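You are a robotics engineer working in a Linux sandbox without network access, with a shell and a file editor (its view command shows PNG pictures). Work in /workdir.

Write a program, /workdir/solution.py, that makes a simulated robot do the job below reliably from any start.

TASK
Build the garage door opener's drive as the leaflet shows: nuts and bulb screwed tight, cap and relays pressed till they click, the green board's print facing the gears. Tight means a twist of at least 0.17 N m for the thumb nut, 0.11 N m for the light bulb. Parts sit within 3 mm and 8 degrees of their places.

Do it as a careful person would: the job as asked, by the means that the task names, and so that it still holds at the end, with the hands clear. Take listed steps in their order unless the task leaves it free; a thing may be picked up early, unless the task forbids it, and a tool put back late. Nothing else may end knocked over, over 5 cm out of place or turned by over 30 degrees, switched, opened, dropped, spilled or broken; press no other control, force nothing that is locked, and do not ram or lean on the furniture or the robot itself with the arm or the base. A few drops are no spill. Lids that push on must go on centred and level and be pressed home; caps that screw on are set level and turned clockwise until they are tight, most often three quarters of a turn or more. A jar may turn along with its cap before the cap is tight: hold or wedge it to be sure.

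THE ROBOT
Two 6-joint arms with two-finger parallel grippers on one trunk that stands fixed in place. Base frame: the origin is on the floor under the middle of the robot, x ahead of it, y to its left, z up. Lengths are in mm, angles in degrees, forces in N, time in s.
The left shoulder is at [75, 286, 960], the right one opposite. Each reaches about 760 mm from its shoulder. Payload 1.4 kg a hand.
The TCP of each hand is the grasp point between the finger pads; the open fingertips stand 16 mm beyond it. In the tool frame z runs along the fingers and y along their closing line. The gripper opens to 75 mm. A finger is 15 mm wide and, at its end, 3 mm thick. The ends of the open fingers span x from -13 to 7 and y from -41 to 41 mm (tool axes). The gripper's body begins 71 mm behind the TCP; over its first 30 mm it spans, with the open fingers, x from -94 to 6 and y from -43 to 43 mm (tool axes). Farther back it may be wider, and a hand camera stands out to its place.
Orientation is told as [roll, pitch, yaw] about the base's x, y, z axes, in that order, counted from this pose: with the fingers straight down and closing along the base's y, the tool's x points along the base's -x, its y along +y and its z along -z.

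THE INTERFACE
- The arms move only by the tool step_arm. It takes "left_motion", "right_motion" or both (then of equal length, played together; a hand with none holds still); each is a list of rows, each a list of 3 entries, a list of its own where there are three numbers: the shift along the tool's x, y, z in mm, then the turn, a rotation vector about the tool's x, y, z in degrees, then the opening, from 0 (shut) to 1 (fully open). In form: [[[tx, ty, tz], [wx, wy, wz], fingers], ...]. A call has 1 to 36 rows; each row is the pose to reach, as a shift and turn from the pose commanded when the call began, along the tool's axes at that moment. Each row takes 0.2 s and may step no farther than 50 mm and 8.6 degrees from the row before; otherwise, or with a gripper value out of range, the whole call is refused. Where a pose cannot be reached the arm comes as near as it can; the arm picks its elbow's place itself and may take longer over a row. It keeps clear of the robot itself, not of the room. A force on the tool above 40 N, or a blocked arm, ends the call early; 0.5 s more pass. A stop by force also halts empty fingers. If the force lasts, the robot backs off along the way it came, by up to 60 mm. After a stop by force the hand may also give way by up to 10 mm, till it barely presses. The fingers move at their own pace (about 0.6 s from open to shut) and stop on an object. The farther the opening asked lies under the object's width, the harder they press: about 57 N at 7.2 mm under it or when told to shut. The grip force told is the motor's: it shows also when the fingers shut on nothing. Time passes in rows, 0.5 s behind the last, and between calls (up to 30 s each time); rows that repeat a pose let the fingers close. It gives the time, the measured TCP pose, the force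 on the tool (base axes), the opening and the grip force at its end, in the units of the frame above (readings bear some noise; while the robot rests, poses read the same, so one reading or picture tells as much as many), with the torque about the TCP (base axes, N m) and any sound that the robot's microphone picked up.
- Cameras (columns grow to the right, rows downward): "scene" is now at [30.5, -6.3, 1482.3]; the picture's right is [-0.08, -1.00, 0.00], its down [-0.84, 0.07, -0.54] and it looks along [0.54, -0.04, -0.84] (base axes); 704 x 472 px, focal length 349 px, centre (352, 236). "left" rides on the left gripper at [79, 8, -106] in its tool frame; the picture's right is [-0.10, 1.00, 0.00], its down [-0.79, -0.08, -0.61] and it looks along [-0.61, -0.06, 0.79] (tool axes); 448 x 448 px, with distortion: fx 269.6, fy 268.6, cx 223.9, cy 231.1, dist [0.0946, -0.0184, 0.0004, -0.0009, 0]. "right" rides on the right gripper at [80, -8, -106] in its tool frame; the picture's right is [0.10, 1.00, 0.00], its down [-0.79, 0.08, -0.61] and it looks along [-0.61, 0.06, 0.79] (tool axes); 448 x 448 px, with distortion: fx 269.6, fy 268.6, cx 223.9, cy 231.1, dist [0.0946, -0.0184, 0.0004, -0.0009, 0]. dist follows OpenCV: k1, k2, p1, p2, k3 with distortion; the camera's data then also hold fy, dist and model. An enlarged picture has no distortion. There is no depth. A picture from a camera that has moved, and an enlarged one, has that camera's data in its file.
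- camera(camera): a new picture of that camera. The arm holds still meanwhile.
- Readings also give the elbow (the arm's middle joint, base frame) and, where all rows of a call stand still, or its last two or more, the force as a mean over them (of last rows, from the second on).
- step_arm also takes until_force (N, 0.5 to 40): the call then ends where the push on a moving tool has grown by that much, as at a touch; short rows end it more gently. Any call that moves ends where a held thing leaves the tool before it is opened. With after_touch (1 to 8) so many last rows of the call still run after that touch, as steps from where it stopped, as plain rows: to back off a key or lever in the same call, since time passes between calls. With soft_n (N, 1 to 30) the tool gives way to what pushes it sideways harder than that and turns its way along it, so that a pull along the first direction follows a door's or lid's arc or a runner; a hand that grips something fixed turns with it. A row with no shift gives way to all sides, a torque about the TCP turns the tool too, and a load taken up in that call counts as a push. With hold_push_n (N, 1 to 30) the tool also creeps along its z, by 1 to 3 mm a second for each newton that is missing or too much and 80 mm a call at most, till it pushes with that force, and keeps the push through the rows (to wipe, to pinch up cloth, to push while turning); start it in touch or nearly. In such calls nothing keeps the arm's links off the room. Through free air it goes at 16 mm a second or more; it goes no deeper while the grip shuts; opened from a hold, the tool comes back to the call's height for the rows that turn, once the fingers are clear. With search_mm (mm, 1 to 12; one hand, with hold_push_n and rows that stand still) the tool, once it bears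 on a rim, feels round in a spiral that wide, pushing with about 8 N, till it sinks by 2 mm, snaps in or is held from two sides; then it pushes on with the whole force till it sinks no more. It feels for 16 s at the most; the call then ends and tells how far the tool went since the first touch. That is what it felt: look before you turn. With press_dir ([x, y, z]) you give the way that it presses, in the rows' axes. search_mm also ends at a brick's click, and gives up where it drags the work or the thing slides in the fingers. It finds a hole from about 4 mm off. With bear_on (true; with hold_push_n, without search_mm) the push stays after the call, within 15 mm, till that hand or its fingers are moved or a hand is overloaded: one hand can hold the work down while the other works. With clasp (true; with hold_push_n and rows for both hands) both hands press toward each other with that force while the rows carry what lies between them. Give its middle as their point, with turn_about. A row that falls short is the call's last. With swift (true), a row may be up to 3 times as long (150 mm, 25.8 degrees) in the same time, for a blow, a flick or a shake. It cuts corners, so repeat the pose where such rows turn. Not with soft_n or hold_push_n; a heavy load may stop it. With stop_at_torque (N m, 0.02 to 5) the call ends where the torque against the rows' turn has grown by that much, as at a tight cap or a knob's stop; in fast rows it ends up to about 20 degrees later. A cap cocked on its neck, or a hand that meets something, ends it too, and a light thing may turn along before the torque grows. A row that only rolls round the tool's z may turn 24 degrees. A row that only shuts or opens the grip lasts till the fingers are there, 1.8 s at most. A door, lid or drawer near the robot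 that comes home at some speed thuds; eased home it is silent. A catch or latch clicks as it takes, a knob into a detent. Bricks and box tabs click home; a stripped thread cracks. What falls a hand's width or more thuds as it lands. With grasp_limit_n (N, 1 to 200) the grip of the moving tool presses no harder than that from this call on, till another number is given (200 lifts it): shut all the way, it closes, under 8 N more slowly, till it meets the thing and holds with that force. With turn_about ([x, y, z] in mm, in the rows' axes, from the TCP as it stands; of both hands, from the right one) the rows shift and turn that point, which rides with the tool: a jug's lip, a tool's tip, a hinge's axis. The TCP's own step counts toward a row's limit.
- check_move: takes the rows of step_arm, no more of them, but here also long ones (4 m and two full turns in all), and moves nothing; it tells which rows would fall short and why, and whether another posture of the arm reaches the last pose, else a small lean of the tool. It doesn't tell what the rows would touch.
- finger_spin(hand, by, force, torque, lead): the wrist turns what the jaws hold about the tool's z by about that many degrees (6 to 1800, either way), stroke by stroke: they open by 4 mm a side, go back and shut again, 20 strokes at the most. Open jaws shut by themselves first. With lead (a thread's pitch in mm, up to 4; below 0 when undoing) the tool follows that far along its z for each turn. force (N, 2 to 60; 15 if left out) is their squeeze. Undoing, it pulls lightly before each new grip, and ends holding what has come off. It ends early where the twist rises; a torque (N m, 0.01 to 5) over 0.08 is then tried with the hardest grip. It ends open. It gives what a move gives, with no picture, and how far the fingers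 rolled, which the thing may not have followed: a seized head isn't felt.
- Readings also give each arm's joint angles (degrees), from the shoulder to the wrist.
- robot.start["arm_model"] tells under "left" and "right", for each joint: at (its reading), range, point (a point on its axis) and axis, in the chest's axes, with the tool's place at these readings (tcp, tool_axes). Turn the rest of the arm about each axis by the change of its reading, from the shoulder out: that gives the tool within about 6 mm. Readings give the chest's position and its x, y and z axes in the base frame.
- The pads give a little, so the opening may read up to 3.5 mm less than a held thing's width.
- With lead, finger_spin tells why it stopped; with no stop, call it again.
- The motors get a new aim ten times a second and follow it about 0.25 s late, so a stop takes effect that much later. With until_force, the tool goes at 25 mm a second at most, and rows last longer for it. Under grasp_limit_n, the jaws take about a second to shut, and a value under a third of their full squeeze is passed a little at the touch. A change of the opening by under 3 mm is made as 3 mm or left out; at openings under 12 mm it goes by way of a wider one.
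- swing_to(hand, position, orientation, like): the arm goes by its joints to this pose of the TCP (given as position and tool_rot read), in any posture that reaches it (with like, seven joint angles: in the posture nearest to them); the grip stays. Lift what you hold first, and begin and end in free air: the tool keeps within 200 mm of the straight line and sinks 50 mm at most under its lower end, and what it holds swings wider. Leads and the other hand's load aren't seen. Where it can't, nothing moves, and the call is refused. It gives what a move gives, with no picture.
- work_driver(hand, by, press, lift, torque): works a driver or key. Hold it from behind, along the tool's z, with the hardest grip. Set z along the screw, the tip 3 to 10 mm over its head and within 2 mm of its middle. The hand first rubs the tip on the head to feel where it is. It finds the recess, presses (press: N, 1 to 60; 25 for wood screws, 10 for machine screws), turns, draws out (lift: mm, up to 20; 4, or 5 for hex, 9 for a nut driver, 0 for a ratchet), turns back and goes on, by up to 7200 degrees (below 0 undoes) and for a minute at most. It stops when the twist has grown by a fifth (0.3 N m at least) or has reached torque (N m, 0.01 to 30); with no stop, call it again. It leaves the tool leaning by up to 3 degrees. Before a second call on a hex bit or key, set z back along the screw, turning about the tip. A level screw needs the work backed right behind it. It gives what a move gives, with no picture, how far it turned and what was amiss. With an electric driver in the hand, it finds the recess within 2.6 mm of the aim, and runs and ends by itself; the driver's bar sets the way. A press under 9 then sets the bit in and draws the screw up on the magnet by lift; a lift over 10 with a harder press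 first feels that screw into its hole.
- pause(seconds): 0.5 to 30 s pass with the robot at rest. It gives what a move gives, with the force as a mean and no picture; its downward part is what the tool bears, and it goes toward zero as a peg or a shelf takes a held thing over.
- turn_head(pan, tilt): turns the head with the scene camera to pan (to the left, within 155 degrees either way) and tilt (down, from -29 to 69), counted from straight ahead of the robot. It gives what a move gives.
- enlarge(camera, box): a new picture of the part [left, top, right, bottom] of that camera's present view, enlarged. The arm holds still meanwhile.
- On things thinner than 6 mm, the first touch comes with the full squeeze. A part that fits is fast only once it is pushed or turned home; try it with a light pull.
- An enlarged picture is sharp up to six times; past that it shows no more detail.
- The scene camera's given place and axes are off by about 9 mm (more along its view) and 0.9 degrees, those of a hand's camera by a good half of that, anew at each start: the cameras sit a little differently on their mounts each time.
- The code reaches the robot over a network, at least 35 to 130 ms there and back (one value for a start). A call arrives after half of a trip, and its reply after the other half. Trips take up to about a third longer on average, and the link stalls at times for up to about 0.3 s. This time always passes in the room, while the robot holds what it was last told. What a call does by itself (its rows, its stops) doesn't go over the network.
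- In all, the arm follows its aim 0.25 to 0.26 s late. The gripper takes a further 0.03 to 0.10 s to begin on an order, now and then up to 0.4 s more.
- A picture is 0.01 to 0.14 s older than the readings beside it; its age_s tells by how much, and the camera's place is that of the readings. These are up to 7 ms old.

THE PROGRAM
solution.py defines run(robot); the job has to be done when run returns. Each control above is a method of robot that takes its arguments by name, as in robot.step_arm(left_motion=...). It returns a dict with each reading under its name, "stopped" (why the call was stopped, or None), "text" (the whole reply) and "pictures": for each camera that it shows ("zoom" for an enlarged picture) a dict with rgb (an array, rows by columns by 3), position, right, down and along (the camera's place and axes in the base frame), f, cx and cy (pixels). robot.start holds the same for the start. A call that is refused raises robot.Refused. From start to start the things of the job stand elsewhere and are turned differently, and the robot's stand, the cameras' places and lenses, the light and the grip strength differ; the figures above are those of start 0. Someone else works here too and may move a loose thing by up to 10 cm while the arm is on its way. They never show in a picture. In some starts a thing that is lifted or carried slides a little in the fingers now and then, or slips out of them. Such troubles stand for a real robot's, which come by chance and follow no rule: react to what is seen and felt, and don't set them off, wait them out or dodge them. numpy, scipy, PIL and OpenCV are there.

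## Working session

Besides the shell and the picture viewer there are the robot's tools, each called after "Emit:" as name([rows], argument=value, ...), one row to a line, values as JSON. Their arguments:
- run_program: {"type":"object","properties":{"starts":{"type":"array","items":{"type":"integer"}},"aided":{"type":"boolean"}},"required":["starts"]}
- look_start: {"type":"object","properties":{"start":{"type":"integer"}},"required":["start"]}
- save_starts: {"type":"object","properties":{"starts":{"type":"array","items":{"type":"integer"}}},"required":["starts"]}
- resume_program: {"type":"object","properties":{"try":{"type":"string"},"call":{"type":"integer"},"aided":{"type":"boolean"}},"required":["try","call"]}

Start 0 reads:
clock: 0.0
left_position: [261.9, 72.6, 1023.0]
left_tool_rot: [-0.4, 0.1, -0.2]
left_contact_force: [0.3, 0.5, 0.5]
left_torque: [-0.03, 0.04, 0.01]
left_finger_gap: 75.1
left_gripper_force: 0.1
left_joint angles: [42.6, 14.7, 0.0, 78.2, 87.0, 89.6, 42.4]
left_elbow: [124.0, 241.0, 1214.9]
right_position: [243.3, -491.0, 982.1]
right_tool_rot: [-0.7, 0.1, -0.2]
right_contact_force: [0.0, 0.2, 0.2]
right_torque: [0.0, 0.04, 0.03]
right_finger_gap: 75.1
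right_gripper_force: 0.1
right_joint angles: [-39.7, 5.0, 0.0, 98.9, 75.7, 90.6, -39.5]
right_elbow: [93.1, -327.0, 1223.0]
chest position: [-0.1, 0.1, 960.1]
chest axes: [[1.0, 0.0, 0.0], [0.0, 1.0, 0.0], [0.0, 0.0, 1.0]]
head pan, tilt: [-4.7, 57.1]
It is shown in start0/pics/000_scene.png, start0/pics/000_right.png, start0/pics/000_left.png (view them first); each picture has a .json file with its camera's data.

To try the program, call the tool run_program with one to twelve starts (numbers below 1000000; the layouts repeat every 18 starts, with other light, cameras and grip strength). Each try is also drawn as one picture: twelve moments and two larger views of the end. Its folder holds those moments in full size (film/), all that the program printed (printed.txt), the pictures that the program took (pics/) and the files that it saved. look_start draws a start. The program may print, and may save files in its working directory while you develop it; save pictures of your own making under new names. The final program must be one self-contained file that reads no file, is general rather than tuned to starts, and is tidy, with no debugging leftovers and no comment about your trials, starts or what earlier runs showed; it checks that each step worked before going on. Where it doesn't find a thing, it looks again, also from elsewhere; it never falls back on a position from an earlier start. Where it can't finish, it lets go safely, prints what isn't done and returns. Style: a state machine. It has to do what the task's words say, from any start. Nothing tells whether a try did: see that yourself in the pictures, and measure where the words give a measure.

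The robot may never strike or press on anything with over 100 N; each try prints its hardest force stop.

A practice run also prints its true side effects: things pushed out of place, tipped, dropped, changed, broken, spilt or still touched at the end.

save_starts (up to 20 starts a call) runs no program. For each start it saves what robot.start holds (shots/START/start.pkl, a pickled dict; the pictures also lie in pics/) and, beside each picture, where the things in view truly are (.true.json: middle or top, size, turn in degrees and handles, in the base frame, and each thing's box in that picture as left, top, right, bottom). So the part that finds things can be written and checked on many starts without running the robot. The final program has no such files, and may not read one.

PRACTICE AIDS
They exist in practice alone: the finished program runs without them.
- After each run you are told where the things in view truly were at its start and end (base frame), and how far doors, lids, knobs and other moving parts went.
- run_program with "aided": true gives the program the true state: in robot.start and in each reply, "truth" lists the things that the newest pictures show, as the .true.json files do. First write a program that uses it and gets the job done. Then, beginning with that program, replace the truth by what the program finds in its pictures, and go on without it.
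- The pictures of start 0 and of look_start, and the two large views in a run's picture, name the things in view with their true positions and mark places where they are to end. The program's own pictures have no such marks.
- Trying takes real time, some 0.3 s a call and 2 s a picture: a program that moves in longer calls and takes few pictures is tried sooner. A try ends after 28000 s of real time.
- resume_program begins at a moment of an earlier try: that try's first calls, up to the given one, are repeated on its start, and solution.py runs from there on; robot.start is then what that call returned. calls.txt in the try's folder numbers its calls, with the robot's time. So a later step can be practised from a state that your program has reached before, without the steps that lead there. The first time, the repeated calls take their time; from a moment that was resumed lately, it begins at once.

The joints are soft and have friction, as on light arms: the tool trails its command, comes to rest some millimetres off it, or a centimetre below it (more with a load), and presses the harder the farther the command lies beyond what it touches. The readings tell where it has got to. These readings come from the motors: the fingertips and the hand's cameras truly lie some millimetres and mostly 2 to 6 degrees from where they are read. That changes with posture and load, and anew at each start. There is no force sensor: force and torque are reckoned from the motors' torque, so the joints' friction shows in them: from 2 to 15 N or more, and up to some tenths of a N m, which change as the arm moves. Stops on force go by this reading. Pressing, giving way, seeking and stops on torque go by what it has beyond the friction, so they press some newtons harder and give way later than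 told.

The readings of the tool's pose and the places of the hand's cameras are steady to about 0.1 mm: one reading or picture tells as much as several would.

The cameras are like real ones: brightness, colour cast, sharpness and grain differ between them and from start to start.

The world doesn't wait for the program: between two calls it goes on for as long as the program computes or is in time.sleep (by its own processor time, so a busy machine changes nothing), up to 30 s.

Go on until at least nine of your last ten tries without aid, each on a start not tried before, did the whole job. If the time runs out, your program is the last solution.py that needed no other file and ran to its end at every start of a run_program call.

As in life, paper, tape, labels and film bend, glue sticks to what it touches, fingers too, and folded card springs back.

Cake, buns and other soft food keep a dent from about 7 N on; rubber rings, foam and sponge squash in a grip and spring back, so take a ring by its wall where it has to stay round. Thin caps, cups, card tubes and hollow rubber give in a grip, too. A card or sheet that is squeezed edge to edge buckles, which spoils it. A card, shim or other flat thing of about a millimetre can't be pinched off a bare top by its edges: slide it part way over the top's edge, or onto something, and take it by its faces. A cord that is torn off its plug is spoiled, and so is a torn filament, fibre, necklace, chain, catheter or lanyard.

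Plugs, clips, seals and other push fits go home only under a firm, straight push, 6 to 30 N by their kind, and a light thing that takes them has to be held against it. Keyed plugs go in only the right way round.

```bash
cd /workdir; ls -laR . | head -50; cat start0/pics/*.json; nproc; free -g; python3 -V; pip list 2>/dev/null
```

```text
.:
total 16
drwxr-xr-x  4 agent agent 4096 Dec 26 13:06 .
drwxr-xr-x 22 root  root  4096 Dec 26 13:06 ..
drwxr-xr-x  2 agent agent 4096 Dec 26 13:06 pics
drwxr-xr-x  3 agent agent 4096 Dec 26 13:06 start0

./pics:
total 8
drwxr-xr-x 2 agent agent 4096 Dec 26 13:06 .
drwxr-xr-x 4 agent agent 4096 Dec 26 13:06 ..

./start0:
total 12
drwxr-xr-x 3 agent agent 4096 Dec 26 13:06 .
drwxr-xr-x 4 agent agent 4096 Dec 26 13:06 ..
drwxr-xr-x 2 agent agent 4096 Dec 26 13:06 pics

./start0/pics:
total 1012
drwxr-xr-x 2 agent agent   4096 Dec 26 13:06 .
drwxr-xr-x 3 agent agent   4096 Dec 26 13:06 ..
-rw-r--r-- 1 agent agent    274 Jan  1  1970 000_left.json
-rw-r--r-- 1 agent agent 285651 Jan  1  1970 000_left.png
-rw-r--r-- 1 agent agent    277 Jan  1  1970 000_right.json
-rw-r--r-- 1 agent agent 258536 Jan  1  1970 000_right.png
-rw-r--r-- 1 agent agent    193 Jan  1  1970 000_scene.json
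-rw-r--r-- 1 agent agent 464866 Jan  1  1970 000_scene.png
{"position": [183.1, 81.7, 1129.8], "right": [0.0998, 0.995, -0.0076], "down": [0.7877, -0.0744, 0.6116], "along": [0.6079, -0.067, -0.7912], "f": 269.6, "cx": 223.9, "cy": 231.1, "fy": 268.6, "dist": [0.0946, -0.0184, 0.0004, -0.0009, 0], "model": "radial", "age_s": 0.042}{"position": [164.9, -496.4, 1088.5], "right": [-0.0942, 0.9955, -0.0116], "down": [0.7874, 0.0816, 0.6109], "along": [0.6091, 0.0485, -0.7916], "f": 269.6, "cx": 223.9, "cy": 231.1, "fy": 268.6, "dist": [0.0946, -0.0184, 0.0004, -0.0009, 0], "model": "radial", "age_s": 0.037}{"position": [30.5, -6.3, 1482.3], "right": [-0.0824, -0.9966, 0.0], "down": [-0.8371, 0.0692, -0.5426], "along": [0.5407, -0.0447, -0.84], "f": 349.4, "cx": 352.0, "cy": 236.0, "age_s": 0.031}2
               total        used        free      shared  buff/cache   available
Mem:               3           0           3           0           0           3
Swap:              0           0           0
Python 3.13.15
```

View /workdir/start0/pics/000_scene.png

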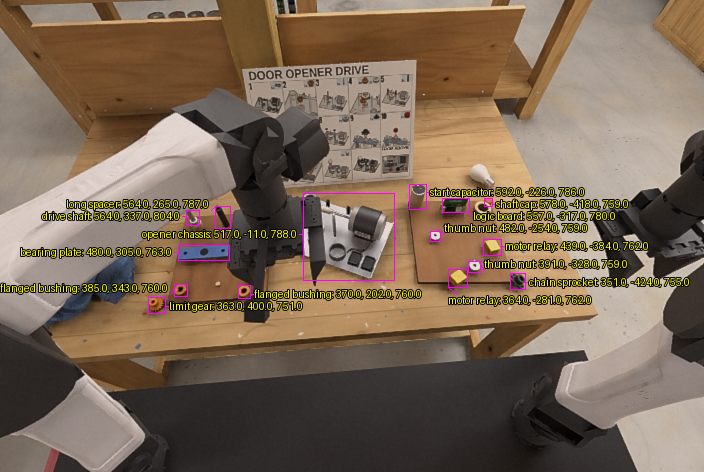

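View /workdir/start0/pics/000_right.png

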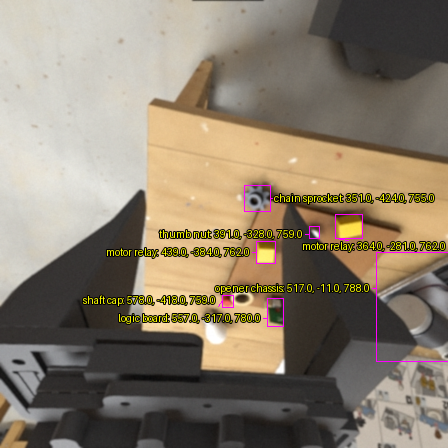

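View /workdir/start0/pics/000_left.png

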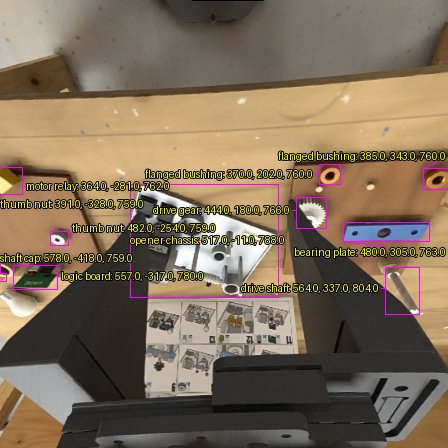

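Emit:
save_starts(starts=[0,1,2,3,4,5,6,7,8,9,10,11,12,13,14,15,16,17])

```text
shots/0: start.pkl, pics/000_scene.true.json, pics/000_right.true.json, pics/000_left.true.json
shots/1: start.pkl, pics/000_scene.true.json, pics/000_right.true.json, pics/000_left.true.json
shots/2: start.pkl, pics/000_scene.true.json, pics/000_right.true.json, pics/000_left.true.json
shots/3: start.pkl, pics/000_scene.true.json, pics/000_right.true.json, pics/000_left.true.json
shots/4: start.pkl, pics/000_scene.true.json, pics/000_right.true.json, pics/000_left.true.json
shots/5: start.pkl, pics/000_scene.true.json, pics/000_right.true.json, pics/000_left.true.json
shots/6: start.pkl, pics/000_scene.true.json, pics/000_right.true.json, pics/000_left.true.json
shots/7: start.pkl, pics/000_scene.true.json, pics/000_right.true.json, pics/000_left.true.json
shots/8: start.pkl, pics/000_scene.true.json, pics/000_right.true.json, pics/000_left.true.json
shots/9: start.pkl, pics/000_scene.true.json, pics/000_right.true.json, pics/000_left.true.json
shots/10: start.pkl, pics/000_scene.true.json, pics/000_right.true.json, pics/000_left.true.json
shots/11: start.pkl, pics/000_scene.true.json, pics/000_right.true.json, pics/000_left.true.json
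shots/12: start.pkl, pics/000_scene.true.json, pics/000_right.true.json, pics/000_left.true.json
shots/13: start.pkl, pics/000_scene.true.json, pics/000_right.true.json, pics/000_left.true.json
shots/14: start.pkl, pics/000_scene.true.json, pics/000_right.true.json, pics/000_left.true.json
shots/15: start.pkl, pics/000_scene.true.json, pics/000_right.true.json, pics/000_left.true.json
shots/16: start.pkl, pics/000_scene.true.json, pics/000_right.true.json, pics/000_left.true.json
shots/17: start.pkl, pics/000_scene.true.json, pics/000_right.true.json, pics/000_left.true.json
```

Emit:
look_start(start=1)

```text
clock: 0.0
left_position: [323.3, 224.4, 1005.2]
left_tool_rot: [-0.5, 0.1, -0.1]
left_contact_force: [0.2, -0.5, 0.2]
left_torque: [0.01, 0.0, 0.03]
left_finger_gap: 75.0
left_gripper_force: 0.1
left_joint angles: [13.6, 9.9, 0.0, 88.1, 82.0, 89.5, 13.5]
left_elbow: [122.9, 285.0, 1220.0]
right_position: [286.2, -432.3, 979.4]
right_tool_rot: [-0.5, 0.2, -0.3]
right_contact_force: [0.3, 0.3, 0.4]
right_torque: [-0.03, 0.04, -0.02]
right_finger_gap: 75.0
right_gripper_force: 0.0
right_joint angles: [-25.8, 6.2, 0.0, 98.3, 75.5, 90.5, -25.6]
right_elbow: [104.0, -321.0, 1222.1]
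chest position: [-0.1, -0.1, 960.0]
chest axes: [[1.0, 0.0, 0.0], [0.0, 1.0, 0.0], [0.0, 0.0, 1.0]]
head pan, tilt: [24.8, 50.9]
pictures: runs/002_start1/pics/000_scene.png, runs/002_start1/pics/000_right.png, runs/002_start1/pics/000_left.png
```

```bash
cd /workdir; cat shots/0/pics/000_scene.true.json; echo; python3 -c "
import pickle
d=pickle.load(open('shots/0/start.pkl','rb'))
for k,v in d.items():
    if k=='pictures':
        for c,p in v.items(): print(c,{a:(b.shape if hasattr(b,'shape') and b.size>10 else b) for a,b in p.items()})
    else: print(k,repr(v))
"; python3 -c "import numpy,scipy,cv2,PIL;print(numpy.__version__,scipy.__version__,cv2.__version__,PIL.__version__)"; python3 -c "import torch"; python3 -c "import sklearn"; python3 -c "import matplotlib"; which gcc g++ cc; ls runs
```

```text
{"time_s": 0.0, "things": [{"name": "opener chassis", "centre": [517.0, -11.0, 788.0], "size": [250.0, 170.0, 97.0], "yaw": -117.0, "tilt": 0, "foot_top_z": [740.0, 837.0], "box": [303, 193, 394, 280]}, {"name": "flanged bushing", "centre": [370.0, 202.0, 760.0], "size": [26.0, 26.0, 17.0], "yaw": 38.0, "tilt": 0, "foot_top_z": [752.0, 769.0], "box": [238, 285, 250, 298]}, {"name": "flanged bushing", "centre": [385.0, 343.0, 760.0], "size": [26.0, 26.0, 17.0], "yaw": 45.0, "tilt": 0, "foot_top_z": [752.0, 769.0], "box": [174, 284, 187, 296]}, {"name": "drive shaft", "centre": [564.0, 337.0, 804.0], "size": [18.0, 18.0, 104.0], "yaw": -90.0, "tilt": 0, "foot_top_z": [752.0, 856.0], "box": [186, 210, 199, 225]}, {"name": "drive gear", "centre": [444.0, 180.0, 766.0], "size": [58.0, 58.0, 28.0], "yaw": 90.0, "tilt": 0, "foot_top_z": [752.0, 780.0]}, {"name": "limit gear", "centre": [363.0, 400.0, 751.0], "size": [34.0, 34.0, 22.0], "yaw": 9.0, "tilt": 0, "foot_top_z":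 [740.0, 762.0], "box": [148, 297, 165, 313]}, {"name": "long spacer", "centre": [564.0, 265.0, 787.0], "size": [16.0, 16.0, 70.0], "yaw": -90.0, "tilt": 0, "foot_top_z": [752.0, 822.0], "box": [215, 206, 230, 228]}, {"name": "bearing plate", "centre": [480.0, 305.0, 763.0], "size": [118.0, 32.0, 5.0], "yaw": -90.0, "tilt": 0, "foot_top_z": [761.0, 766.0], "box": [178, 245, 229, 260]}, {"name": "chain sprocket", "centre": [351.0, -424.0, 755.0], "size": [40.0, 40.0, 16.0], "yaw": -4.0, "tilt": 23, "foot_top_z": [740.0, 770.0], "box": [510, 273, 525, 289]}, {"name": "start capacitor", "centre": [592.0, -226.0, 786.0], "size": [34.0, 34.0, 69.0], "yaw": -142.0, "tilt": 0, "foot_top_z": [752.0, 821.0], "box": [409, 184, 426, 209]}, {"name": "logic board", "centre": [557.0, -317.0, 780.0], "size": [60.0, 9.0, 56.0], "yaw": -95.0, "tilt": 1, "foot_top_z": [752.0, 808.0], "box": [442, 198, 469, 212]}, {"name": "thumb nut", "centre": [391.0, -328.0, 759.0], "size": [25.0, 25.0, 14.0], "yaw": 97.0, "tilt": 0, "foot_top_z": [752.0, 766.0], "box": [468, 261, 480, 272]}, {"name": "thumb nut", "centre": [482.0, -254.0, 759.0], "size": [25.0, 25.0, 14.0], "yaw": 25.0, "tilt": 0, "foot_top_z": [752.0, 766.0], "box": [430, 231, 440, 241]}, {"name": "shaft cap", "centre": [578.0, -418.0, 759.0], "size": [20.0, 20.0, 14.0], "yaw": 18.0, "tilt": 0, "foot_top_z": [752.0, 766.0], "box": [484, 198, 492, 206]}, {"name": "motor relay", "centre": [364.0, -281.0, 762.0], "size": [20.0, 26.0, 30.0], "yaw": -168.0, "tilt": 90, "foot_top_z": [752.0, 772.0], "box": [448, 269, 467, 287]}, {"name": "motor relay", "centre": [439.0, -384.0, 762.0], "size": [20.0, 26.0, 30.0], "yaw": 69.0, "tilt": 90, "foot_top_z": [752.0, 772.0], "box": [483, 239, 501, 255]}]}
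stopped None
text 'clock: 0.0\nleft_position: [261.9, 72.6, 1023.0]\nleft_tool_rot: [-0.4, 0.1, -0.2]\nleft_contact_force: [0.3, 0.5, 0.5]\nleft_torque: [-0.03, 0.04, 0.01]\nleft_finger_gap: 75.1\nleft_gripper_force: 0.1\nleft_joint angles: [42.6, 14.7, 0.0, 78.2, 87.0, 89.6, 42.4]\nleft_elbow: [124.0, 241.0, 1214.9]\nright_position: [243.3, -491.0, 982.1]\nright_tool_rot: [-0.7, 0.1, -0.2]\nright_contact_force: [0.0, 0.2, 0.2]\nright_torque: [0.0, 0.04, 0.03]\nright_finger_gap: 75.1\nright_gripper_force: 0.1\nright_joint angles: [-39.7, 5.0, 0.0, 98.9, 75.7, 90.6, -39.5]\nright_elbow: [93.1, -327.0, 1223.0]\nchest position: [-0.1, 0.1, 960.1]\nchest axes: [[1.0, 0.0, 0.0], [0.0, 1.0, 0.0], [0.0, 0.0, 1.0]]\nhead pan, tilt: [-4.7, 57.1]'
clock 0.0
left_position [261.9, 72.6, 1023.0]
left_tool_rot [-0.4, 0.1, -0.2]
left_contact_force [0.3, 0.5, 0.5]
left_torque [-0.03, 0.04, 0.01]
left_finger_gap 75.1
left_gripper_force 0.1
left_joint angles [42.6, 14.7, 0.0, 78.2, 87.0, 89.6, 42.4]
left_elbow [124.0, 241.0, 1214.9]
right_position [243.3, -491.0, 982.1]
right_tool_rot [-0.7, 0.1, -0.2]
right_contact_force [0.0, 0.2, 0.2]
right_torque [0.0, 0.04, 0.03]
right_finger_gap 75.1
right_gripper_force 0.1
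right_joint angles [-39.7, 5.0, 0.0, 98.9, 75.7, 90.6, -39.5]
right_elbow [93.1, -327.0, 1223.0]
chest position [-0.1, 0.1, 960.1]
chest axes [[1.0, 0.0, 0.0], [0.0, 1.0, 0.0], [0.0, 0.0, 1.0]]
head pan, tilt [-4.7, 57.1]
scene {'position': array([  30.5,   -6.3, 1482.3]), 'right': array([-0.0824, -0.9966,  0.    ]), 'down': array([-0.8371,  0.0692, -0.5426]), 'along': array([ 0.5407, -0.0447, -0.84  ]), 'f': 349.4, 'cx': 352.0, 'cy': 236.0, 'age_s': 0.031, 'rgb': (472, 704, 3)}
right {'position': array([ 164.9, -496.4, 1088.5]), 'right': array([-0.0942,  0.9955, -0.0116]), 'down': array([0.7874, 0.0816, 0.6109]), 'along': array([ 0.6091,  0.0485, -0.7916]), 'f': 269.6, 'cx': 223.9, 'cy': 231.1, 'fy': 268.6, 'dist': array([ 0.0946, -0.0184,  0.0004, -0.0009,  0.    ]), 'model': 'radial', 'age_s': 0.037, 'rgb': (448, 448, 3)}
left {'position': array([ 183.1,   81.7, 1129.8]), 'right': array([ 0.0998,  0.995 , -0.0076]), 'down': array([ 0.7877, -0.0744,  0.6116]), 'along': array([ 0.6079, -0.067 , -0.7912]), 'f': 269.6, 'cx': 223.9, 'cy': 231.1, 'fy': 268.6, 'dist': array([ 0.0946, -0.0184,  0.0004, -0.0009,  0.    ]), 'model': 'radial', 'age_s': 0.042, 'rgb': (448, 448, 3)}
arm_model {'left': {'at': [42.55, 14.66, 0.0, 78.17, 86.96, 89.59, 42.36], 'range': [[-148.0, 173.0], [-88.0, 118.0], [0.0, 0.0], [2.0, 175.0], [-88.0, 88.0], [2.0, 178.0], [-118.0, 118.0]], 'point': [[60.0, 300.0, -40.9], [74.7, 286.5, 0.0], [74.7, 286.5, 0.0], [124.0, 241.3, 255.4], [306.4, 73.8, 303.2], [335.7, 46.9, 229.4], [306.5, 73.3, 193.9]], 'axis': [[0.0, 0.0, -1.0], [0.6762, 0.7367, 0.0], [0.0, 0.0, 0.0], [0.6762, 0.7367, 0.0], [0.6762, 0.7367, 0.0], [0.7367, -0.6762, 0.0036], [0.0022, 0.0078, 1.0]], 'slides': [False, False, False, False, False, False, False], 'tcp': [262.2, 72.5, 63.0], 'tool_axes':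 [[-1.0, 0.0034, 0.0022], [0.0034, 1.0, -0.0078], [-0.0022, -0.0078, -1.0]]}, 'right': {'at': [-39.73, 4.99, 0.0, 98.89, 75.73, 90.56, -39.48], 'range': [[-148.0, 173.0], [-88.0, 118.0], [0.0, 0.0], [2.0, 175.0], [-88.0, 88.0], [2.0, 178.0], [-118.0, 118.0]], 'point': [[60.0, -300.0, -40.9], [75.4, -312.8, 0.0], [75.4, -312.8, 0.0], [93.1, -327.4, 263.0], [287.0, -488.7, 262.5], [317.8, -514.3, 188.7], [287.4, -489.4, 153.2]], 'axis': [[0.0, 0.0, 1.0], [0.6392, 0.7691, 0.0], [0.0, 0.0, 0.0], [0.6392, 0.7691, 0.0], [0.6392, 0.7691, 0.0], [-0.769, 0.6392, -0.0067], [-0.0011, -0.0118, -0.9999]], 'slides': [False, False, False, False, False, False, False], 'tcp': [243.2, -490.8, 22.2], 'tool_axes': [[-1.0, 0.0043, 0.0011], [0.0043, 0.9999, -0.0118], [-0.0011, -0.0118, -0.9999]]}}
2.3.5 1.16.1 4.12.0 12.3.0
002_start1Traceback (most recent call last):
  File "<string>", line 1, in <module>
    import torch
ModuleNotFoundError: No module named 'torch'
Traceback (most recent call last):
  File "<string>", line 1, in <module>
    import sklearn
ModuleNotFoundError: No module named 'sklearn'
Traceback (most recent call last):
  File "<string>", line 1, in <module>
    import matplotlib
ModuleNotFoundError: No module named 'matplotlib'
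which: no gcc in (/usr/local/sbin:/usr/local/bin:/usr/sbin:/usr/bin:/sbin:/bin)
which: no g++ in (/usr/local/sbin:/usr/local/bin:/usr/sbin:/usr/bin:/sbin:/bin)
which: no cc in (/usr/local/sbin:/usr/local/bin:/usr/sbin:/usr/bin:/sbin:/bin)
```

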